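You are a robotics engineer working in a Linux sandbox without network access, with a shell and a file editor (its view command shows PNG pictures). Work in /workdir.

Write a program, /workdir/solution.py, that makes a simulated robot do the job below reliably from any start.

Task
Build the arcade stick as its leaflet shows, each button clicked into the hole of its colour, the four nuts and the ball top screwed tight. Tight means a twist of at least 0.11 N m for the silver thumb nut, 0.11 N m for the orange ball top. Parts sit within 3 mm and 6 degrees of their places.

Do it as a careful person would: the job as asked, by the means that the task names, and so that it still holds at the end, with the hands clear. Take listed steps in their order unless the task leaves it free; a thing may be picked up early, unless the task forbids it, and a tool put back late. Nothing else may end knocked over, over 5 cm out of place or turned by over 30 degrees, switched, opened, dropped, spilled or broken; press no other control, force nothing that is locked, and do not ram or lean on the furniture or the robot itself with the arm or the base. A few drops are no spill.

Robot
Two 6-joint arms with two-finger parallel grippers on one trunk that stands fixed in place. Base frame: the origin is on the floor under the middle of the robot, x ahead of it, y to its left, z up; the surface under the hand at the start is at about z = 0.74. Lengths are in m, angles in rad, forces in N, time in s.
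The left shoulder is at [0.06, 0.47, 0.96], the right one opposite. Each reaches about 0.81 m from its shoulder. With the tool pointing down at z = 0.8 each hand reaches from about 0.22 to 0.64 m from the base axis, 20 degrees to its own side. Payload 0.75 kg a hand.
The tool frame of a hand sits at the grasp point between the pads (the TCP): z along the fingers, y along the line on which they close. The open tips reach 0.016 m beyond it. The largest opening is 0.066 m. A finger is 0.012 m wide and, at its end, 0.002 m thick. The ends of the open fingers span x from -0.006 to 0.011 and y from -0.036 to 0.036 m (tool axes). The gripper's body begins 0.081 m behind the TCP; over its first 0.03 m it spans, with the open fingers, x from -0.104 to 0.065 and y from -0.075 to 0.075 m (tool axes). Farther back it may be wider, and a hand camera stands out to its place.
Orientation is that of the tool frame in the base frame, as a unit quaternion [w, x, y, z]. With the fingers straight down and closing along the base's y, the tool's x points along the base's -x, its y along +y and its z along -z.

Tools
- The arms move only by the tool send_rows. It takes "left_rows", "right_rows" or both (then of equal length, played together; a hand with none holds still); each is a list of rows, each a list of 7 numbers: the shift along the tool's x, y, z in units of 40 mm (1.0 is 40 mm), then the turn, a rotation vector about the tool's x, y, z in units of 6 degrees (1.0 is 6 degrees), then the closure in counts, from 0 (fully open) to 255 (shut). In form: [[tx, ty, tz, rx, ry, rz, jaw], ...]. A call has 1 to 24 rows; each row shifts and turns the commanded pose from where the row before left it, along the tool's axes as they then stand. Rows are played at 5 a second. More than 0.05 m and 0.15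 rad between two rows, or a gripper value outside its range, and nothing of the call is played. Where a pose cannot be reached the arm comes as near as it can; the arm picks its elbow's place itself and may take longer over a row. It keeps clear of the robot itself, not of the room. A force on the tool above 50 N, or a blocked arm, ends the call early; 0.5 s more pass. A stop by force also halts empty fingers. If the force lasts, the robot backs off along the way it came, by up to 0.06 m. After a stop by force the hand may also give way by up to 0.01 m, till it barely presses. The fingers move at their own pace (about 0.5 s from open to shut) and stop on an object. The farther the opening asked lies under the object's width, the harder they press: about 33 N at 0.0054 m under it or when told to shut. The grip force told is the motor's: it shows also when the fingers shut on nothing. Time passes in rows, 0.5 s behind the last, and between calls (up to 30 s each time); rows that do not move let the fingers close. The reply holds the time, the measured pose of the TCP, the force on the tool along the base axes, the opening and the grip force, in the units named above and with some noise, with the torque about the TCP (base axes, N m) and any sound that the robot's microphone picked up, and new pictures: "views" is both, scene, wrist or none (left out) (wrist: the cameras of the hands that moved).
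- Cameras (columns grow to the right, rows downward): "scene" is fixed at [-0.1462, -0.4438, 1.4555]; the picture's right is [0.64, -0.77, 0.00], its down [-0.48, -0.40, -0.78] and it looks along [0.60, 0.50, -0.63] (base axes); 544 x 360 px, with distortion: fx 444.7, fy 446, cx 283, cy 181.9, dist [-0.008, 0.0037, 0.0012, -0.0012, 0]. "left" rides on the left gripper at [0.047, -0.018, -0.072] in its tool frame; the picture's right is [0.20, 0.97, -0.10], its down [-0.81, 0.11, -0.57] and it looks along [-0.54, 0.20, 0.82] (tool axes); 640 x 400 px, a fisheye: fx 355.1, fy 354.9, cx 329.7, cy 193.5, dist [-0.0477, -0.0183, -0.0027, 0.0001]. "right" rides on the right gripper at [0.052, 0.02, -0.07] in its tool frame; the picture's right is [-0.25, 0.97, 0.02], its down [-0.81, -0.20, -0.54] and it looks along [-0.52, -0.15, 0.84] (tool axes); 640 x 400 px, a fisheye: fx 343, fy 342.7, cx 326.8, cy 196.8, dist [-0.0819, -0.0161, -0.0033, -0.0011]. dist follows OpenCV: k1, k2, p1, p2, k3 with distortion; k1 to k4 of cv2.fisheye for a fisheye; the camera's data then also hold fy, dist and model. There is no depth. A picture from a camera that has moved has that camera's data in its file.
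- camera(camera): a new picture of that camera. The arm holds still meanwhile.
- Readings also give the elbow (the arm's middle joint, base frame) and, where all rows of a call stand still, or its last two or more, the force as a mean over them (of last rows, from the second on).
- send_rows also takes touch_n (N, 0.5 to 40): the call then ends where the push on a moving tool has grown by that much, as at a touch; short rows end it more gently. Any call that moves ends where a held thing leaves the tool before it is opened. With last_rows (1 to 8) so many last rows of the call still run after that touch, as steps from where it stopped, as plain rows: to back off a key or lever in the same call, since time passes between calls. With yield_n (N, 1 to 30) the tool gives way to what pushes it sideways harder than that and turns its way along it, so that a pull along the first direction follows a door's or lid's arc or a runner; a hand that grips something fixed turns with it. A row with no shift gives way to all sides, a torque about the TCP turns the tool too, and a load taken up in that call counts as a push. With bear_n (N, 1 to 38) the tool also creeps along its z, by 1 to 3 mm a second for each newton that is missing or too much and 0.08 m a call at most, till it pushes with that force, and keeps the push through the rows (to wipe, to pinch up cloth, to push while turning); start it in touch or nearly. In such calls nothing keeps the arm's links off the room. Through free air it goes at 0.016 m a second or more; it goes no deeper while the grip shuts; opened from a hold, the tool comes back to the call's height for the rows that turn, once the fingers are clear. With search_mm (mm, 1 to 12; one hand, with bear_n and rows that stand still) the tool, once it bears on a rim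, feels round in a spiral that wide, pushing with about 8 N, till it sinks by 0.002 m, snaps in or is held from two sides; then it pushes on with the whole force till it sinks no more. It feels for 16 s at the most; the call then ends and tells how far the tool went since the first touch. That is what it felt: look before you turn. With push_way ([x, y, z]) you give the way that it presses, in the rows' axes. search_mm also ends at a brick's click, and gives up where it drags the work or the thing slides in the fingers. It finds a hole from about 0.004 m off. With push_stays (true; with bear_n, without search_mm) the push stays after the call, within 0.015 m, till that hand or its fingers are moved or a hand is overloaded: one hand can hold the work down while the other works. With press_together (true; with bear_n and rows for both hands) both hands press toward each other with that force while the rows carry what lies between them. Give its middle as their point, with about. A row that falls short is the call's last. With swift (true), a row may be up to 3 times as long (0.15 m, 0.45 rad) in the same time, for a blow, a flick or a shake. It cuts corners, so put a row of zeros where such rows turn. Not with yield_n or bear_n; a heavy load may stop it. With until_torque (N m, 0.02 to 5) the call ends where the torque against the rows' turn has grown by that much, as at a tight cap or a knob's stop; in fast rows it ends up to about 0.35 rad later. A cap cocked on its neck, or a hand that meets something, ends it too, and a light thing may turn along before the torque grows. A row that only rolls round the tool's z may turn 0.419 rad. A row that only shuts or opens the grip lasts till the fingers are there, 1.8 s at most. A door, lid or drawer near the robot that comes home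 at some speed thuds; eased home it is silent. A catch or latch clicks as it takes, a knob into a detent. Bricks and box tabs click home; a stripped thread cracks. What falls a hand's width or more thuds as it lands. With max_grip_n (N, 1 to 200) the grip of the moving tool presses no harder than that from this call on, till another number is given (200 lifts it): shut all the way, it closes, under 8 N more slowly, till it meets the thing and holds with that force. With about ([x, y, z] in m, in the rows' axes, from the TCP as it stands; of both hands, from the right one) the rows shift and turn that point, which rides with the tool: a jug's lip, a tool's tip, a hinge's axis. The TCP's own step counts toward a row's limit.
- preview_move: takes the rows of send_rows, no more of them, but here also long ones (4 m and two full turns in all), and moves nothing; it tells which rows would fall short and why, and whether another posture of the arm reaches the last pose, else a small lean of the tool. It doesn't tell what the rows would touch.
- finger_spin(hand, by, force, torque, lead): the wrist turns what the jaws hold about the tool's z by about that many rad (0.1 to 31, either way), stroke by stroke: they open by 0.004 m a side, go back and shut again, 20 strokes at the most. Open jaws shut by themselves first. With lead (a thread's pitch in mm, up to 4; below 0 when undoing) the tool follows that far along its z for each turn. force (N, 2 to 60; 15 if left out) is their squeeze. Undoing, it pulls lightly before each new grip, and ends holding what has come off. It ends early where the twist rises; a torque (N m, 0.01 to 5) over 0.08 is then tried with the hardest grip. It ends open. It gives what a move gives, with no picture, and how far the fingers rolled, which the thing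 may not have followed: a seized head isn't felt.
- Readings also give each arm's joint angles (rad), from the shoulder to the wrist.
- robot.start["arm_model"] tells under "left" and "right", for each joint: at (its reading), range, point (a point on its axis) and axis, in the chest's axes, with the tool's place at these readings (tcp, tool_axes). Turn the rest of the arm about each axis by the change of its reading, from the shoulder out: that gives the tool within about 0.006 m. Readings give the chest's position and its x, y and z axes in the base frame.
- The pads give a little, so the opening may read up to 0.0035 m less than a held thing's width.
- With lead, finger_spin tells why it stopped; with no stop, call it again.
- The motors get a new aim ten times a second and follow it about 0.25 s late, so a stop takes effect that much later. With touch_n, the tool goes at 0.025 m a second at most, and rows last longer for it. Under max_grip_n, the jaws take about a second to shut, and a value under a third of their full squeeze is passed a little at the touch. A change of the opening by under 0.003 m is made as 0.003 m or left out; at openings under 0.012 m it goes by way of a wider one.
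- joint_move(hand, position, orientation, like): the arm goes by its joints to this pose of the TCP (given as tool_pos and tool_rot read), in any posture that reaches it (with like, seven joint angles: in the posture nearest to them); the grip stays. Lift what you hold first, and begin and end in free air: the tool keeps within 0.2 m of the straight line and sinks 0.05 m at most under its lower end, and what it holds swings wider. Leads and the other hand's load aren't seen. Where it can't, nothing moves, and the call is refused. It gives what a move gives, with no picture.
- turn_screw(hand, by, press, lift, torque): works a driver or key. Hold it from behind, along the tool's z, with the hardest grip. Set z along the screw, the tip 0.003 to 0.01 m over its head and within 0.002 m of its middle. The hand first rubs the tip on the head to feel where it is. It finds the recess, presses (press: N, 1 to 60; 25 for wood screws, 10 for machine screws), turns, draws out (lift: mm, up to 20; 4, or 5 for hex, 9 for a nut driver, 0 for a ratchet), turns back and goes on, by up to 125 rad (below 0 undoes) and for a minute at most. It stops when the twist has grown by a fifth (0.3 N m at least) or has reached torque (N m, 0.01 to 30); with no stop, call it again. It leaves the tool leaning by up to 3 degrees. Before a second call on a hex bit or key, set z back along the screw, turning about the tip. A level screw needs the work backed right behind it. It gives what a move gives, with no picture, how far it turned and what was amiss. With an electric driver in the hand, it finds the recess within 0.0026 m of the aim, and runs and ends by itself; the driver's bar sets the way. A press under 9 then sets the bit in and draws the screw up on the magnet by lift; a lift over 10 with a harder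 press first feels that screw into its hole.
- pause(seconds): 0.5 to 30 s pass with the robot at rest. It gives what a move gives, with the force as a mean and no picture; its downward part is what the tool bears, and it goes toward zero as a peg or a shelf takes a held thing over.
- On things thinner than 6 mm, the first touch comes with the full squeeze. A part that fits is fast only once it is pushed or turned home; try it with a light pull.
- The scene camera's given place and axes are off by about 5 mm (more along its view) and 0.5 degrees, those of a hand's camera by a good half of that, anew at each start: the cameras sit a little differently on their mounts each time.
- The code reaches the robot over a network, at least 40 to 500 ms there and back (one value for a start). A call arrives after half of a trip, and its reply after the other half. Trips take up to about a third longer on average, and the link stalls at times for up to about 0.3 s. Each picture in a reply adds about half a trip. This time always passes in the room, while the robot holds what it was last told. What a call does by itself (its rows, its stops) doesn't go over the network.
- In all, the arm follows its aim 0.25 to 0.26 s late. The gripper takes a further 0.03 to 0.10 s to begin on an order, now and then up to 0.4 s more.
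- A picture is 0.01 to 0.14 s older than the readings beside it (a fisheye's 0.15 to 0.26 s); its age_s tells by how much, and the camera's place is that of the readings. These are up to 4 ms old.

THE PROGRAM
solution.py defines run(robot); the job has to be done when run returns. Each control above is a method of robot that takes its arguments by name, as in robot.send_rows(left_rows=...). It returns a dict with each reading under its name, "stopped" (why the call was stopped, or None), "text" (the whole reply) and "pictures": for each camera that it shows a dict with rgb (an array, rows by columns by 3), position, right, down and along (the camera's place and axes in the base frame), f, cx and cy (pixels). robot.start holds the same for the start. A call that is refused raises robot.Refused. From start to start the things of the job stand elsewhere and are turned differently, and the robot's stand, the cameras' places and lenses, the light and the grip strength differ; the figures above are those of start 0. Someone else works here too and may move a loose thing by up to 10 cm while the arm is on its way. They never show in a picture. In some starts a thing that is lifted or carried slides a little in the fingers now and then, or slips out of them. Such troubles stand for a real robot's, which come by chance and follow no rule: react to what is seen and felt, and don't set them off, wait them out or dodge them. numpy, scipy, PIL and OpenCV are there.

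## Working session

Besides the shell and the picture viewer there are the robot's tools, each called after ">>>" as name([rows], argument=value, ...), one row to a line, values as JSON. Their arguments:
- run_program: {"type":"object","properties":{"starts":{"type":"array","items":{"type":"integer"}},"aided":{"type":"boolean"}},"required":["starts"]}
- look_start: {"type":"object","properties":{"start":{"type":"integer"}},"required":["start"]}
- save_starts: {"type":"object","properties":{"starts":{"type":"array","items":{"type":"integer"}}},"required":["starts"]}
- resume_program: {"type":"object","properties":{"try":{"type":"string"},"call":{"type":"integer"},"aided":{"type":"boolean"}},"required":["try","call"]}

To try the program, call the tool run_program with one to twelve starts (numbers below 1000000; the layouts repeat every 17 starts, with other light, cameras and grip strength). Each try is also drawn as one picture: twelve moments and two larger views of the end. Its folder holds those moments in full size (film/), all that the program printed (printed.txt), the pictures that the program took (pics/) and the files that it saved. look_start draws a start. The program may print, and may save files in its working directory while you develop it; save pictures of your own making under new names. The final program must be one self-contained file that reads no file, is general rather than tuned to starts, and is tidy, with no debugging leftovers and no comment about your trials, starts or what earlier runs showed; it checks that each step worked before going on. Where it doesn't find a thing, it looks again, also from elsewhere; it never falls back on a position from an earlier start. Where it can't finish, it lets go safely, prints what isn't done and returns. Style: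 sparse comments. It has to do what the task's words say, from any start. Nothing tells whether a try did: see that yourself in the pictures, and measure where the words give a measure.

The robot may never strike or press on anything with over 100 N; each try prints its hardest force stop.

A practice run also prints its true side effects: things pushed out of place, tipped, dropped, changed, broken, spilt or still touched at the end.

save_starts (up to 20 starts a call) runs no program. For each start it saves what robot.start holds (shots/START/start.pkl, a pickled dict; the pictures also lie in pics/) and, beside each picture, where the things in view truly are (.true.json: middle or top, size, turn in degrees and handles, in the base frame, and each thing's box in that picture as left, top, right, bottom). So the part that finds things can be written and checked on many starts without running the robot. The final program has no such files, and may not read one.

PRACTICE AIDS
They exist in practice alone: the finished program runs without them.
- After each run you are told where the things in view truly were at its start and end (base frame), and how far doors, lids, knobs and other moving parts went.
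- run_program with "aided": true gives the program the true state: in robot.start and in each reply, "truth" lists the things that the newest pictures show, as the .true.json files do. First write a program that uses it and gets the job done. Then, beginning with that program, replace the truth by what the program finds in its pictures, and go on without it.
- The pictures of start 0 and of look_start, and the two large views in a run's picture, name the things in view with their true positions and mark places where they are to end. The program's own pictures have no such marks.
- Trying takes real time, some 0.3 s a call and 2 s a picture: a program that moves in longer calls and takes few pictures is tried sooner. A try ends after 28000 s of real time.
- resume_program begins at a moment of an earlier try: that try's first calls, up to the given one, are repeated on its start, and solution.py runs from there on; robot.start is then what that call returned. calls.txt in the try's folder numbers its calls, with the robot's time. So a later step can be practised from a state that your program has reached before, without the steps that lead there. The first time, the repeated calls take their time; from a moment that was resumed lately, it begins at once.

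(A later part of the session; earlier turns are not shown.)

```bash
cd /workdir && cat src/g_find.py
```

```text
MAT_COLOUR, UNSEEN_COLOUR = vec(100, 140, 114), vec(160, 135, 100)
BENCH_MIDDLE, BENCH_HALF = vec(0.46, 0.08, 0.748), (0.3, 0.72)
BENCH_DEPTH, GROUND_PITCH = 450, 3 * MM


def grid(half_x, half_y, pitch):
    xs, ys = (np.arange(-round(half / pitch), round(half / pitch) + 1) * pitch for half in (half_x, half_y))
    return np.stack(np.meshgrid(xs, ys, [0.0]), -1)[:, :, 0]


def ramp(x, low, high):
    return np.clip((x - low) / (high - low), 0, 1)


def tones(rgb):
    """Redness, blueness and brightness on a log scale."""
    red, green, blue = np.moveaxis(np.log(rgb + 8), -1, 0)
    return red - green, blue - green, np.log((rgb.max(-1) + 8) / 148)


def likeness(kind, rgb):
    red, blue, light = tones(rgb)
    if kind == "mat":
        return ramp(red, -0.12, -0.22) * ramp(light, -1.1, -0.8)
    if kind in ("red", "board"):
        return ramp(red, 0.35, 0.6) * ramp(blue, -0.65, -0.4)
    if kind == "ball":
        return ramp(red, 0.3, 0.45) * ramp(blue, -0.35, -0.6)
    if kind == "yellow":
        return ramp(abs(red - 0.15), 0.35, 0.25) * ramp(blue, -0.45, -0.85)
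    if kind == "green":
        return ramp(red, -0.36, -0.55) * ramp(blue, -0.24, -0.42)
    if kind == "blue":
        return ramp(blue, 0.15, 0.35)
    if kind == "case":
        return ramp(light, -0.2, -0.45) * ramp(np.ptp(rgb, axis=-1), 30, 17)
    if kind == "panel":
        return ramp(rgb.min(-1), 110, 140) * ramp(np.hypot(red, blue), 0.3, 0.18)
    if kind in ("sleeve", "washer"):
        dark = ramp(light, -0.3, -1.0) if kind == "sleeve" else ramp(light, 0, -0.4)
        return dark * ramp(np.ptp(rgb, axis=-1), 30, 14)
    grey = ramp(np.hypot(red, blue), 0.3, 0.05)
    return grey if kind == "lever" else grey * ramp(light, -0.6, 0.3)


def match(view, kind, pattern, pitch, pose, span, yaws):
    """Slides and turns a flat pattern about a pose to where the picture agrees with it best."""
    half = np.array(pattern.shape[::-1]) // 2 * pitch
    plane = grid(half[0] + span, half[1] + span, pitch)
    best = (-np.inf, pose)
    for yaw in yaws:
        frame = pose.turned(turn(UP * yaw))
        rgb, free = view.sample(frame(plane))
        score = cv2.matchTemplate(np.float32((2 * likeness(kind, rgb) - 1) * free), np.float32(pattern), cv2.TM_CCORR)
        row, column = np.unravel_index(score.argmax(), score.shape)
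        if score.max() > best[0]:
            best = (score.max(), Pose(frame(plane[row, column] + vec(*half, 0)), frame.R))
    return best[1]


def pattern_of(kind, pitch):
    plane = grid(140, 95, pitch)[..., :2]
    x, y = abs(plane[..., 0]), plane[..., 1]
    if kind == "case":
        return np.where((x < 123) & (abs(y) < 78), 1.0, np.where((x > 129) | (abs(y) > 84), -1.5, 0.0))
    pattern = np.where((x < 125) & (y < 80) & (y > -50), 1.0, -1.0)
    for place, radius in [(SEAT, 25)] + [(place, 12 if colour == "white" else 18) for colour, place in HOLES]:
        pattern[norm(plane - place) < radius] = -1.5
    return pattern


def spot(view, thing, span, swing):
    """Fits the case or the panel in one picture, up to span and swing away from where it is believed to be."""
    size, pose = thing.shape.radius / np.hypot(125, 80), thing.pose + thing.shape.middle
    for pitch, step in ((6, 8 * DEG), (3, 2 * DEG)):
        yaws = np.arange(-round(swing / step), round(swing / step) + 1) * step
        pose = match(view, thing.kind, pattern_of(thing.kind, pitch), pitch * size, pose, span, yaws)
        span, swing = 12 * MM, 6 * DEG
    poses = [pose - thing.shape.middle]
    if thing.kind == "case":
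        poses.append(poses[0].turned(turn(UP * np.pi)))
    reaches = (16, 10, 6, 4, 3, 2) if thing.kind == "case" else (6, 6, 4, 3, 2)
    return max((Fit([view], thing.shape, pose, [0.02] * 3 + [0.08] * 3, reaches) for pose in poses), key=merit)


def merit(fit):
    return fit.support * min(fit.share / 0.6, 1)


def mosaic(views, plane):
    total, weights = 0, 1e-9
    for view in views:
        rgb, free = view.sample(plane)
        sight = view.pose.p - plane
        weight = free * sight[..., 2] ** 6 / norm(sight) ** 8
        total, weights = total + rgb * weight[..., None], weights + weight
    return (total + 1e-9 * UNSEEN_COLOUR) / weights[..., None]


def outside(points, solid):
    """How far points lie outside a convex solid, seen from above."""
    corners = cv2.convexHull(np.float32(solid[:, :2]))[:, 0]
    normals = unit((np.roll(corners, -1, 0) - corners) @ np.array([[0, -1], [1, 0]]))
    return (points[..., :2] @ normals.T - (corners * normals).sum(1)).max(-1)


def resting_poses(kind, shape, place):
    """The ways in which a part can rest about a place: first standing, then on its side, then on its head."""
    yaws = {"board": range(0, 180, 10), "lever": range(0, 90, 10)}.get(kind, (0,))
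    groups = [[turn(UP * yaw * DEG) for yaw in yaws]]
    if kind in BUTTONS + REVERSIBLE:
        tilt, span = (84, 360) if kind in BUTTONS else (90, 180)
        groups.append([turn(UP * yaw * DEG) @ turn(EY * tilt * DEG) for yaw in range(0, span, 20)])
    if kind in BUTTONS:
        groups.append([turn(EY * np.pi)])
    points = np.vstack(shape.solids)
    return [[Pose(place - R @ shape.middle * FLAT - UP * (points @ R[2]).min(), R) for R in turns] for turns in groups]


def best_views(views, point, radius, count):
    rim = (ring(radius, 0, count=12) + point)[None]
    scores = [view.sample(rim)[1].mean() ** 3 / norm(view.pose.p - point) for view in views]
    return [views[i] for i in np.argsort(scores)[::-1][:count] if scores[i] > 0.4 * max(scores)]


class World:
    """What the pictures have shown: the things, their common size and where the mat is bare."""

    def __init__(self):
        self.scale, self.shapes, self.things = 1.0, {}, []
        self.resize(0.965)
        self.case = Thing("case", flat_pose(BENCH_MIDDLE + 0.04 * EX, -np.pi / 2), self.shapes)
        self.panel = Thing("panel", flat_pose(BENCH_MIDDLE + vec(0.02, 0.2, 0.014)), self.shapes)
        self.ground = grid(*BENCH_HALF, GROUND_PITCH) + BENCH_MIDDLE * vec(1, 1, 0)
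        self.bare = self.seen = self.level = self.backdrop = None
        self.misses = []

    @property
    def size(self):
        return self.scale * MM

    @property
    def face(self):
        """What shows of the work from above."""
        return self.case if self.panel.seat is None else self.panel

    def resize(self, factor):
        self.scale *= factor
        self.shapes.update(part_shapes(self.scale))

    def of_kind(self, kind):
        return [thing for thing in self.things if thing.kind == kind]

    def clear_view(self, view, thing=None):
        """The view without what other things hide."""
        point = None if thing is None else thing.middle
        others = [other for other in self.things if other is not thing]
        if point is not None:
            line = point + unit(view.pose.p - point) * np.arange(0.01, 0.2, 0.005)[:, None]
            others = [other for other in others if other.seat is None and any(
                ((outside(line, solid) < thing.shape.radius) & (line[:, 2] < solid[:, 2].max() + 0.01)).any()
                and outside(point, solid) > 0 for solid in other.solids)]
        return view.without([solid for other in others for solid in other.solids])

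    def note_ground(self, view):
        plane = self.ground + UP * (self.level + 3 * MM)
        rgb, free = self.clear_view(view).sample(plane)
        weight = free / norm(view.pose.p - plane) ** 2
        self.bare += weight * likeness("mat", rgb)
        self.seen += weight

    def open_ground(self, besides):
        """How far each place on the mat lies from its edge, from fixtures and from things."""
        free = np.uint8(self.bare > 0.78 * self.seen)
        for thing in self.things:
            near = norm((self.ground - thing.middle)[..., :2]) < thing.shape.radius + 0.03
            if thing is not besides:
                free[near] &= outside(self.ground[near], np.vstack(thing.solids)) > 0
        return cv2.distanceTransform(free, cv2.DIST_L2, 5) * GROUND_PITCH

    def bare_spots(self, thing, arms):
        """Poses in which to put a thing down within the reach of both these arms."""
        groups = resting_poses(thing.kind, thing.shape, UP * self.level)
        poses = groups[0][::3] + (groups[1][::2] if thing.pose.tilt > 0.5 and groups[1:] else [])
        far = sum((np.maximum(norm((self.ground - arm.shoulder)[..., :2]) - 0.5, 0) / 0.1) ** 2 for arm in arms)
        far += norm(self.ground - thing.middle * FLAT)
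        ground, spots = self.open_ground(thing), []
        for pose in poses:
            footprint = outside(grid(0.05, 0.05, GROUND_PITCH), pose(np.vstack(thing.shape.solids))) < 0
            spare = cv2.erode(ground, np.uint8(footprint))
            cost = np.where(spare > 5 * MM, far + 4 * np.exp(-spare / 0.008), np.inf)
            for _ in range(max(12 // len(poses), 6)):
                if np.isfinite(cost.min()):
                    place = self.ground[np.unravel_index(cost.argmin(), cost.shape)]
                    cost[norm(self.ground - place) < 0.04] = np.inf
                    spots.append(pose + place)
        return spots

    def find_big(self, views, thing, span):
        swing = 48 * DEG if thing is self.case else np.pi
        fit = max((spot(view, thing, span, swing) for view in views), key=merit)
        if merit(fit) > 0.5:
            thing.pose = flat_pose(fit.pose.p, fit.pose.yaw)
        return merit(fit) > 0.5

    def calibrate(self, views, rough=False):
        sightings = []
        for view, thing in itertools.product(views, (self.case, self.panel)):
            fit = (spot(view, thing, 0.04, 8 * DEG) if rough
                   else Fit([view], thing.shape, thing.pose, [5 * MM] * 3 + [0.02] * 3, (10, 6, 3, 2)))
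            if fit.support > 0.6 and fit.share > 0.25:
                sightings.append((thing, fit.marks[0]))
        self.resize(adjust(sightings))
        self.level = self.case.pose.p[2] - FEET * self.size
        for view in views:
            view.arm.settle(view)

    def take_stock(self, views):
        if not (self.find_big(views, self.case, 0.22) and self.find_big(views, self.panel, 0.25)):
            return False
        self.things = [self.case, self.panel]
        for rough in (True, False, False):
            self.calibrate(views, rough)
        self.find_backdrop(views)
        self.find_loose(views)
        return True

    def find_loose(self, views):
        self.things = [thing for thing in self.things if thing.kind not in PARTS or thing.seat is not None]
        plane = grid(*BENCH_HALF, 2 * MM) + vec(*BENCH_MIDDLE[:2], self.level)
        for _ in range(2):
            self.find_parts([self.clear_view(view) for view in views], plane, PARTS)
        self.bare, self.seen = np.zeros((2,) + self.ground.shape[:2])
        for view in views:
            self.note_ground(view)

    def review(self, views, kind):
        """Finds everything loose anew; a part of the given kind may also have fallen onto the work."""
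        face, hidden = self.face, self.hidden_by(None)
        uncovered = [view.without(hidden, 2) for view in views]
        for thing in dict.fromkeys((face, self.panel)):
            rough = max((spot(view, thing, 0.12, 32 * DEG) for view in uncovered), key=merit)
            if merit(rough) < 0.4 and thing is not face:
                rough = max((spot(view, thing, 0.3, np.pi) for view in uncovered), key=merit)
            fit = max((Fit(best_views(uncovered, pose.p, 0.09, 5), thing.shape, pose, [4 * MM] * 3 + [0.02] * 3)
                       for pose in (thing.pose, rough.pose)), key=lambda fit: fit.support)
            log('review', thing.kind, merit(rough), fit.support, (fit.pose.p - thing.pose.p) / MM)  # DEV
            if fit.support > 0.45:
                thing.pose = fit.pose
        self.put_work(flat_pose(face.pose.p, face.pose.yaw))
        self.find_loose(views)
        if kind in PARTS:
            top = face.pose((grid(122, 77, 2) + UP * (FLOOR if face is self.case else PLATE)) * self.size)
            self.find_parts(uncovered, top, [kind])

    def find_parts(self, views, plane, kinds):
        """Adds those missing parts of these kinds that rest on the plane."""
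        kinds = [kind for kind in kinds if len(self.of_kind(kind)) < PARTS[kind]]
        pitch = norm(plane[0, 1] - plane[0, 0])
        pictures = {height: mosaic(views, plane + UP * height * MM) for height in (1, 12, 33) if kinds}
        for kind in kinds:
            shape = self.shapes[kind]
            likes = [np.float32(likeness(kind, pictures[height])) for height in ((33,) if kind == "lever" else (1, 12))]
            spread = shape.radius / pitch
            score = np.max([cv2.GaussianBlur(like, (0, 0), 0.55 * spread) - cv2.GaussianBlur(like, (0, 0), 1.6 * spread)
                            for like in likes], axis=0) * np.where(self.on_bench(plane), 1, 0.3)
            peaks = (score == ndimage.maximum_filter(score, int(spread) * 2 + 1)) & (score > 0.03)
            places = [place for place in plane[peaks][np.argsort(-score[peaks])] if self.vacant(place, kind)]
            missing = PARTS[kind] - len(self.of_kind(kind))
            found = []
            for place in places[:missing + 10]:
                if sum(grade > 0.8 for grade, _ in found) < missing:
                    found.append(self.fit_resting(views, kind, place))
            for grade, pose in sorted(found, key=first, reverse=True):
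                if grade > 0.45 and len(self.of_kind(kind)) < PARTS[kind] and self.vacant(pose(shape.middle), kind):
                    self.things.append(Thing(kind, pose, self.shapes))
                    self.things[-1].merit = grade  # DEV
                elif grade > 0.45: print('   rej', kind, round(grade, 2), (pose.p / MM).round())  # DEV

    def find_backdrop(self, views):
        """The leaflet stands behind the mat's far edge."""
        plane = self.ground + UP * self.level
        mat = ndimage.binary_opening(likeness("mat", mosaic(views, plane)) > 0.7, iterations=5)
        mat &= (abs(self.case.pose.inv(plane)[..., :2]) < (0.42, 0.26)).all(-1)
        points = plane[mat]
        angle = cv2.minAreaRect(np.float32(points[:, :2] / MM))[2] * DEG
        away = turn(UP * wrap(angle, np.pi / 2))
        self.backdrop = Pose(away[:, 0] * ((points @ away[:, 0]).max() + 25 * MM) + UP * self.level, away)

    def on_bench(self, points):
        return abs(self.backdrop.inv(points)[..., 0] / self.size + BENCH_DEPTH / 2) < BENCH_DEPTH / 2

    def vacant(self, place, kind):
        room = min(0.6 * self.shapes[kind].radius, 8 * MM)
        solids = [solid for thing in self.things if thing is not self.case for solid in thing.solids]
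        solids.append(self.case.pose(box((-125, 125), (-80, 80), (FLOOR,)) * self.size))
        return all(outside(place, solid) > room or solid[:, 2].max() < place[2] + 2 * MM for solid in solids)

    def fit_resting(self, views, kind, place):
        shape = self.shapes[kind]
        views = best_views(views, place + UP * 12 * MM, min(shape.radius, 0.02), 4)
        pitch = max(shape.radius / 10, 1.8 * MM)
        levels = (-MAT, 0, MAT) if kind in ("board", "washer") else (-MAT, -MAT / 2, 0)
        shifts = np.vstack([grid(6 * pitch, 6 * pitch, pitch).reshape(-1, 3) + UP * z * self.size for z in levels])
        found = [(0, None)]
        for poses in resting_poses(kind, shape, place) if views else ():
            for pose in scan(views, shape, poses, shifts, 0.8 * pitch)[:2]:
                fit = Fit(views, shape, pose, [4 * MM, 4 * MM, 1.2 * MM, 0.03, 0.03, 0.3], (6, 4, 2))
                found.append((merit(fit) * self.resemblance(views, kind, fit.pose), fit.pose))
            if max(map(first, found)) > 0.8:
                break
        return max(found, key=first)

    def refind(self, view, thing):
        """Takes a loose thing's exact place from a close picture."""
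        view, shape = self.clear_view(view, thing), thing.shape
        pitch = np.clip(shape.radius / 10, 1.2 * MM, 2 * MM)
        pose = scan([view], shape, [thing.pose], grid(8 * MM, 8 * MM, pitch).reshape(-1, 3), 0.8 * pitch)[0]
        fit = Fit([view], shape, pose, [3 * MM, 3 * MM, 0.5 * MM, 0.005, 0.005, 0.1], (8, 5, 3, 2))
        grade = merit(fit)
        note('refind', view, thing, fit, grade)  # DEV
        if grade < 0.4:
            raise Astray(f"the {thing.kind} is not where it was")
        thing.pose = fit.pose

    def hidden_by(self, thing):
        """The solids of the parts that sit on the work's face."""
        under = ("board", "lever", "panel") if self.face is self.panel else ()
        solids = [solid for other in self.things if other.seat is not None and other is not thing
                  and other.kind not in under for solid in other.solids]
        return solids + [solid for lever in self.of_kind("lever") if under for solid in lever.solids[1:]]

    def follow_work(self, view, load=None):
        """Takes the case's exact place from a picture."""
        face, slack = self.face, [2 * MM, 2 * MM, MM, 0.002, 0.002, 0.015]
        view = view.without(self.hidden_by(face) + (load.solids if load else []), 3)
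        fit = Fit([view], face.shape, flat_pose(face.pose.p, face.pose.yaw), slack, (12, 7, 4, 2))
        if fit.support < 0.6:
            rough = spot(view, face, 0.025, 8 * DEG).pose
            wider = Fit([view], face.shape, flat_pose(rough.p * FLAT + face.pose.p * UP, rough.yaw), slack, (12, 7, 4, 2))
            fit = wider if wider.support > fit.support + 0.05 else fit
        note('work', view, face, fit)  # DEV
        if fit.support < 0.4:
            raise Astray("the case is not where it was")
        self.put_work(fit.pose)

    def put_work(self, face_pose):
        self.case.pose = face_pose if self.face is self.case else face_pose @ self.panel.seat.inv
        for thing in self.things:
            if thing.seat is not None:
                thing.pose = self.case.pose @ thing.seat

    def resemblance(self, views, kind, pose):
        """About 1 where the kind's colour fills the outline and does not go on beyond it."""
        shape = self.shapes[kind]
        solid = shape.solids[0]
        inner = pose(solid.mean(0) + (solid - solid.mean(0)) * vec(0.5, 0.7)[:, None, None])
        around = (ring(max(shape.radius, shape.height / 2) + 8 * MM, 0) + pose(shape.middle))[None]
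        filled = np.concatenate([[0]] + [likeness(kind, rgb)[free] for rgb, free in (v.sample(inner) for v in views)])
        beyond = np.percentile(likeness(kind, mosaic(views, around)), 85) if kind in ("nut", "white", "sleeve") else 0.3
        return (ramp(filled.mean(), 0, 0.4 if kind in TINTS else 0.15) * (1.2 - 0.4 * ramp(beyond, 0.15, 0.45))
                * (1 if self.on_bench(pose.p) else 0.55))


def balance(arm, views):
    """Scales a camera's colours so that the mat has its usual green."""
    plane = grid(0.15, 0.3, 5 * MM) + BENCH_MIDDLE
    pixels = np.vstack([rgb[free] for rgb, free in (view.sample(plane) for view in views)])
    red, blue, light = tones(pixels)
    factor = MAT_COLOUR / np.median(pixels[(red + blue < -0.25) & (red < -0.08) & (light > -0.9)], axis=0)
    arm.gain = arm.gain * factor
    for view in views:
        view.rgb *= np.float32(factor)
```

```bash
cd /workdir && cat src/e_parts.py dev/harness.py dev/full.py dev/plan0.py dev/plan1.py mk.py dev/ed.py dev/n.py
```

```text
# Sizes in mm at full scale. The case's x runs from the lever to the buttons, its y toward the white button.
RIM, FLOOR, FEET, PLATE, STUD_TOP, MAT = 43, 3, 2, 3, 56.5, 8
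SEAT, PINS, PIN_BED = (-72, 0), (36, 0), 8
STUDS = [(x, y) for y in (-65, 65) for x in (-110, 110)]
HOLES = ([(colour, (x, y - row)) for colour, x, y in (("red", -20, 10), ("yellow", 16, 22), ("green", 52, 22),
                                                      ("blue", 88, 18)) for row in (0, 38)] + [("white", (34, 60))])
COLLAR_TOP, SHOULDER, SHAFT_TOP = 38.5, 73, 83
PARTS = {"board": 1, "lever": 1, "ball": 1, "red": 2, "yellow": 2, "green": 2, "blue": 2,
         "washer": 1, "white": 1, "sleeve": 1, "nut": 4}
BUTTONS = ("red", "yellow", "green", "blue", "white")
SCREWED, REVERSIBLE = ("nut", "ball"), ("nut", "sleeve")
TINTS = {"red": vec(1, -0.6, -0.4), "yellow": vec(0.6, 0.4, -1.4), "green": vec(-0.7, 1, -0.6),
         "blue": vec(-0.5, -0.5, 1), "ball": vec(1, -0.2, -0.8)}
RING_CHANNEL = {"red": EX, "yellow": EX, "green": vec(-0.4, 1, 0), "blue": vec(-0.2, 0, 1), "white": DARKER}


def case_shape(size):
    inside = wall_edges((-122.4, 122.4), (-77.4, 77.4), (FLOOR, RIM), 10, -1)
    lines = [wall_edges((-125, 125), (-80, 80), (0, RIM), 14), inside[inside[:, 0, 2] < RIM / 2]]
    lines += [square_edges((x - 4, x + 4), (-14, 14), PIN_BED, LIGHTER, 3.4) for x in (PINS[0] - 33, PINS[0] + 33)]
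    for rib in (vec(26.6, 28.4), vec(-28.4, -26.6)):
        for xs, ys in ((SEAT[0] + rib, (-18, 18)), (SEAT[0] + vec(-18, 18), rib)):
            walls = wall_edges(xs, ys, (FLOOR, 13), 6)
            lines += [walls[walls[:, 0, 2] < 8], square_edges(xs, ys, 13, LIGHTER, 6)]
    return Shape(size, [box((-125, 125), (-80, 80), (0, RIM))], lines, vec(-1.5, 1.5, 0), 90, well=(125, 80, RIM))


def panel_shape(size):
    lines = [straight_edge(a, b, -UP, 24) for a, b in list(sides((-125, 125), (-45, 80), PLATE))[1:]]
    lines += [round_edge(12, PLATE, vec(-0.3, 0.3, 0.7), SEAT), round_edge(25, PLATE, EX, SEAT)]
    lines += [round_edge(3, PLATE, DARKER, stud, 12) for stud in STUDS[2:]]
    for colour, place in HOLES:
        lines.append(round_edge(12 if colour == "white" else 15, PLATE, RING_CHANNEL[colour], place, 20))
        if colour != "white":
            lines.append(round_edge(17.8, PLATE, UP if colour in ("red", "yellow") else EX, place, 20))
    return Shape(size, [box((-125, 125), (-80, 80), (0, PLATE))], lines)


def board_shape(size):
    plugs = ((8, 15), (-15, -8))
    lines = [round_edge(2.5, 1.6, EX, (x, 0), 16) for x in (-33, 33)]
    for ys in plugs:
        lines += [square_edges((-22, 22), ys, 11.5, LIGHTER, 3.4)]
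        lines += [straight_edge(a, b, vec(0.6, -1, 0), int(norm(b - a) / 3.4), unit(np.cross(b - a, UP)))
                  for a, b in sides((-22, 22), ys, 1.6)]
    blocks = [box((-22, 22), ys, (1.6, 11.5)) for ys in plugs]
    return Shape(size, [box((-40, 40), (-18, 18), (0, 1.6))] + blocks, lines, OTHER, blinds=blocks)


def lever_shape(size):
    solids = [box((-26, 26), (-26, 26), (0, 33.5)), lathe((4.5, 33.5), (4.5, SHOULDER)),
              lathe((3, SHOULDER), (3, SHAFT_TOP))]
    return Shape(size, solids, [round_edge(9, COLLAR_TOP, LIGHTER, count=12), wall_edges((-26, 26), (-26, 26), (0, 33), 5),
                                square_edges((-26, 26), (-26, 26), 33.5, OTHER, 2.5)])


def button_shape(size, radius, tint):
    solids = [lathe((radius, 20.3), (radius, 21.6), (radius - 1.2, 23)), lathe((radius - 2.6, 0), (radius - 2.6, 20.3)),
              lathe((radius - 4.5, 23), (radius - 4.5, 26), (radius / 3, 28))]
    return Shape(size, solids, outline=OTHER, tint=tint)


def tube_shape(size, radius, height, bore, outline, rim=None):
    lines = []
    for z, facing in ((height, UP), (0, -UP)):
        lines.append(round_edge(bore, z, DARKER if height > bore else OTHER, count=20, facing=facing))
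        if rim is not None:
            lines.append(round_edge(radius, z, rim, count=40, facing=facing))
    return Shape(size, [lathe((radius, 0), (radius, height))], lines, outline)


def part_shapes(scale):
    size = scale * MM
    sphere = lathe(*[(17.1 * np.sin(a), 17 - 17.1 * np.cos(a)) for a in np.linspace(0.1, 3.1, 20)])
    shapes = {colour: button_shape(size, 13.5 if colour == "white" else 16.5, TINTS.get(colour)) for colour, _ in HOLES}
    return dict(shapes, case=case_shape(size), panel=panel_shape(size), board=board_shape(size),
                lever=lever_shape(size), ball=Shape(size, [sphere], outline=OTHER, tint=TINTS["ball"]),
                sleeve=tube_shape(size, 6.5, 32, 5, DARKER), washer=tube_shape(size, 18, 2, 7.5, OTHER),
                nut=tube_shape(size, 9.3, 14, 2.6, OTHER, OTHER))


class Thing:
    def __init__(self, kind, pose, shapes):
        self.kind, self.pose, self.shapes = kind, pose, shapes
        self.seat, self.turned = None, 0.0

    @property
    def shape(self):
        return self.shapes[self.kind]

    @property
    def solids(self):
        return [self.pose(solid) for solid in self.shape.solids]

    @property
    def middle(self):
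        return self.pose(self.shape.middle)

    @property
    def squared(self):
        """The pose stood plumb or, for a part on its side, rolled until its y is level."""
        if np.sin(self.pose.tilt) < 0.5:
            plumb = UP * np.sign(self.pose.axis[2])
            return self.pose.turned(turn_onto(self.pose.axis, plumb), self.pose(1.5 * self.shape.middle))
        return Pose(self.pose.p, turn(UP * heading(self.pose.axis)) @ turn(EY * self.pose.tilt))


import pickle, time, sys
np.set_printoptions(precision=2, suppress=True, linewidth=200)
class Tap:
    def __init__(s, robot):
        s.robot, s.start, s.Refused, s.n = robot, robot.start, robot.Refused, 0
        s.f = open('calls.pkl', 'wb'); s.dump('start', {}, robot.start); s.last = robot.start
    def dump(s, name, kw, r):
        r = dict(r); r['pictures'] = {k: dict(p, rgb=cv2.imencode('.png', np.asarray(p['rgb']), [16, 1])[1]) for k, p in (r.get('pictures') or {}).items()}
        pickle.dump((name, kw, r), s.f); s.f.flush()
    def __getattr__(s, name):
        if name.startswith('__'): raise AttributeError(name)
        def f(**kw):
            s.n += 1
            try: r = getattr(s.robot, name)(**kw)
            except s.Refused as e: s.dump(name, kw, {'refused': str(e)}); raise
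            s.dump(name, kw, r)
            if 'clock' in r: s.last = r
            if name != 'camera' and extra(r) not in ('', 'Done.'): log('      >>', name, extra(r)[:400])
            return r
        return f
    def __reduce__(s): return (dict, ())
def extra(r):
    return ' | '.join(l for l in r['text'].split('\n') if not l.startswith(('clock', 'left_', 'right_', 'chest', 'left joints', 'right joints')))
TAP = None; NOTE = [0]; T0 = time.time()
def log(*a):
    a = [round(float(x), 3) if isinstance(x, (float, np.floating)) else x for x in a]
    with open('log.txt', 'a') as f: print(f"{TAP.n}@{TAP.last['clock']:.0f}", *a, file=f)
def note(tag, view, thing, fit, *more):
    NOTE[0] += 1; s = 2
    im = cv2.resize(view.rgb.clip(0, 255).astype(np.uint8), None, fx=s, fy=s, interpolation=cv2.INTER_CUBIC)
    cs, _ = cv2.findContours(cv2.resize(view.free, None, fx=s, fy=s, interpolation=0), cv2.RETR_LIST, cv2.CHAIN_APPROX_SIMPLE); cv2.drawContours(im, cs, -1, (120, 120, 255), 1)
    for u in (view.project(fit.pose(thing.shape.edges(fit.pose.inv(view.pose.p))[0])) + .5) * s - .5: cv2.circle(im, tuple((u * 16).astype(int).tolist()), 28, (255, 0, 255), -1, cv2.LINE_AA, 4)
    cv2.putText(im, f'{NOTE[0]} {tag} {thing.kind} {fit.support:.2f}', (10, 40), 0, 1.2, (255, 255, 0), 2)
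    with open('notes.pkl', 'ab') as f: pickle.dump((NOTE[0], TAP.n, tag, thing.kind, (thing.pose.p, thing.pose.R), (fit.pose.p, fit.pose.R), (view.pose.p, view.pose.R), np.packbits(view.free)), f)
    cv2.imwrite(f'n{NOTE[0]:03d}.jpg', im[..., ::-1], [1, 80])
    log(f'   #{NOTE[0]}', tag, thing.kind, f'{fit.support:.2f}/{fit.share:.2f}', (fit.pose(thing.shape.middle) - thing.middle) / MM, (turn_of(fit.pose.R @ thing.pose.R.T) / DEG).round(1), *more)
def begin(robot, state=None):
    global TAP
    TAP = Tap(robot)
    if state is None: return Job(TAP)
    import base64, zlib
    TAP.n, NOTE[0], job = Unp(io.BytesIO(zlib.decompress(base64.b64decode(state)))).load()
    for a in job.arms: a.robot = TAP
    job.world.resize(1)
    return job
import io
class Pk(pickle.Pickler):
    def persistent_id(s, o): return o.__name__ if isinstance(o, type) and o.__module__ == Pose.__module__ else None
class Unp(pickle.Unpickler):
    def persistent_load(s, n): return globals()[n]
def setback(job, e):
    log('SETBACK', e)
def checkpoint(job):
    for a in job.arms: a.last_view = copy.copy(a.last_view); a.last_view.rgb = np.zeros_like(a.last_view.rgb)
    with open(f'state{TAP.n}.pkl', 'wb') as f: Pk(f).dump((TAP.n, NOTE[0], job))
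    log('CHECKPOINT', round(time.time() - T0))
STATE = None
def get(job, t, p, rest=0):
    W = job.world; seat = Pose(vec(*p) * W.size)
    for a in job.arms:
        if a.load is t:
            n = SYMMETRY.get(t.kind, 24); y = (W.case.pose.inv @ t.pose).yaw
            return a, getattr(job, 'seat', flat_pose(seat.p, y - wrap(y, 2 * np.pi / n)))
    a, job.seat = job.fetch(t, seat + rest * W.size * UP); job.seat = job.seat - rest * W.size * UP; checkpoint(job); return a, job.seat
def tr(name,z=.765):
    if 'truth' not in TAP.last: return ''
    r=TAP.camera(camera='scene'); return [(t['centre'],t['yaw'],t['tilt'],t['foot_top_z'][0]) for t in r['truth'] if any(n in t['name'] for n in name.split()) and t['centre'][2]>z]
def run(robot):
    import traceback
    job=begin(robot,STATE)
    try: job.build()
    except Trouble as e: log('GIVING UP',e)
    except Exception: log('CRASH',traceback.format_exc()); return
    job.retire(); log('END',[s.kind for st in job.stages for s in st if not s.done],round(time.time()-T0))
from lib import *
for n in sys.argv[1:]:
    S,A,V,W=pickle.load(open(f'/tmp/b{n}.pkl','rb')); arms=list(A.values()); t0=time.time(); out=[]
    W.resize(1); W.misses=[]
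    top=RIM+PLATE
    steps=[('board',(*PINS,PIN_BED),0),('lever',(*SEAT,FLOOR),0),('panel',(0,0,RIM),0)]+[('nut',(*s,top),4.5) for s in STUDS[::-1]]+[(c,(*p,top-20.3),12) for c,p in HOLES]+[('sleeve',(*SEAT,FLOOR+COLLAR_TOP),20),('washer',(*SEAT,top),8),('ball',(*SEAT,FLOOR+SHOULDER),5)]
    for k,p,rest in steps:
        seat=Pose(vec(*p)*W.size); goal=W.case.pose@seat; t=[t for t in W.of_kind(k) if t.seat is None][0]; s=k[:3]+('_' if t.pose.tilt>.5 else ':')
        for i in range(3):
            l=plan_leg(W,arms,t,goal+rest*W.size*UP)
            if not np.isfinite(l.cost): s+='XXXXXXXX'; break
            s+=f'{l.arm.side[0]}{l.grip.lean/DEG:.0f}({l.cost:.0f})'; t.pose=l.end
            if l.final: break
        t.pose=goal; t.seat=seat
        if k in SCREWED:
            try: a,g,y,sw=plan_strokes(W,arms,t); s+=f'[{a.side[0]}{g.lean/DEG:.0f} {sw:.1f}]'
            except Trouble: s+='[XX]'
        if 'X' in s or '_' in s or k in('board','lever','panel') or l.cost>4.5 or k in SCREWED and sw<2: out.append(s)
    print(int(n)%17,' '.join(out),round(time.time()-t0),flush=True)
from lib import *
top=RIM+PLATE
for n,k,p,i in ((102,'lever',(*SEAT,FLOOR),0),(118,'lever',(*SEAT,FLOOR),0),(111,'board',(*PINS,PIN_BED),0),(115,'panel',(0,0,RIM),0),(118,'yellow',(16,22,60),1)):
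    S,A,V,W=pickle.load(open(f'/tmp/b{n}.pkl','rb')); arms=list(A.values())
    W.level=W.case.pose.p[2]-FEET*W.size; W.resize(1)
    t=W.of_kind(k)[i]; room=Room(W,t); G=grips_of(k,W.size,True); goal=W.case.pose@Pose(vec(*p)*W.size)
    print(n%17,k,t.pose.p/MM,round(t.pose.yaw/DEG),'case',W.case.pose.p/MM,'in case frame',W.case.pose.inv(t.pose.p)/W.size,'backdrop',W.backdrop.inv(t.pose.p)[0]/MM)
    for nm,P in (('start',t.squared),('end',goal)):
        f=ways(room,arms,k,P,G); print('  ',nm,[(a.side[0],round(g.lean/DEG),round(g.tool.yaw/DEG),round(c[0],1)) for (a,g),c in f.items()][:12])
        if not f:
            old=Room.crowding; Room.crowding=lambda *a:0; f=ways(room,arms,k,P,G); Room.crowding=old
            for (a,g),c in sorted(f.items(),key=lambda kv:kv[1][0])[:8]:
                pts,r=hand_points(g.opening); gp=room.gaps((c[1]@g.tool)(pts),r); print('     free',a.side[0],round(g.lean/DEG),round(c[0],1),'gap',round(gp.min()/MM,1),pts[gp.argmin()]/MM,(c[1]@g.tool)(pts[gp.argmin()])/MM)
import sys,glob,zlib,base64
s=''.join(open(f).read() for f in sorted(glob.glob('/workdir/src/[a-z]_*.py')))
if len(sys.argv)>1:
    s+=open('/workdir/dev/harness.py').read()+open(sys.argv[1]).read()+'\n'
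    for a in sys.argv[2:]: s+=('STATE=%r'%base64.b64encode(zlib.compress(open(a,'rb').read())) if a.endswith('.pkl') else a)+'\n'
else: s=''.join(l for l in s.splitlines(True) if '# DEV' not in l)
compile(s,'solution.py','exec'); open('/workdir/solution.py','w').write(s)
import glob,re
def path(k): return glob.glob(f'/workdir/src/{k}_*.py')[0] if len(k)==1 else '/workdir/'+k
def sub(k,a,b,n=1):
    p=path(k); s=open(p).read(); assert s.count(a)>=1,('missing',a); assert n==0 or s.count(a)==n,('many',a,s.count(a)); open(p,'w').write(s.replace(a,b))
def span(s,name):
    m=list(re.finditer(r'^( *)(@.*\n *)?(def|class) '+name+r'\b',s,re.M)); assert len(m)==1,(name,len(m)); m=m[0]
    e=re.compile(r'\n+ {0,%d}\S'%len(m.group(1))).search(s,m.end())
    return m.start(),(e.start()+1 if e else len(s))
def put(k,name,text):
    "replace a def/class by text"
    p=path(k); s=open(p).read(); a,b=span(s,name); text=text.strip('\n')
    open(p,'w').write(s[:a]+text+'\n'+s[b:] if text else s[:a].rstrip('\n')+'\n'+s[b:])
def after(k,name,text):
    p=path(k); s=open(p).read(); a,b=span(s,name); text=text.strip('\n')
    open(p,'w').write(s[:b]+('\n' if text[0]==' ' else '\n\n')+text+'\n'+s[b:])
import sys,glob,cv2,numpy as np
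ims=[]
for a in sys.argv[1:]:
    if '_' in a: d=glob.glob('/workdir/runs/'+a.replace('_','_start')+'*')[0]; continue
    ims.append(cv2.imread(f'{d}/n{int(a):03d}.jpg'))
n=1 if len(ims)==1 else 2 if len(ims)<=4 else 3; f={1:.8,2:.5,3:.4}[n]
ims=[cv2.resize(i,None,fx=f,fy=f,interpolation=3) for i in ims]
while len(ims)%n: ims.append(ims[0]*0)
cv2.imwrite('/workdir/v/a.png',np.vstack([np.hstack(ims[i:i+n]) for i in range(0,len(ims),n)]))
```

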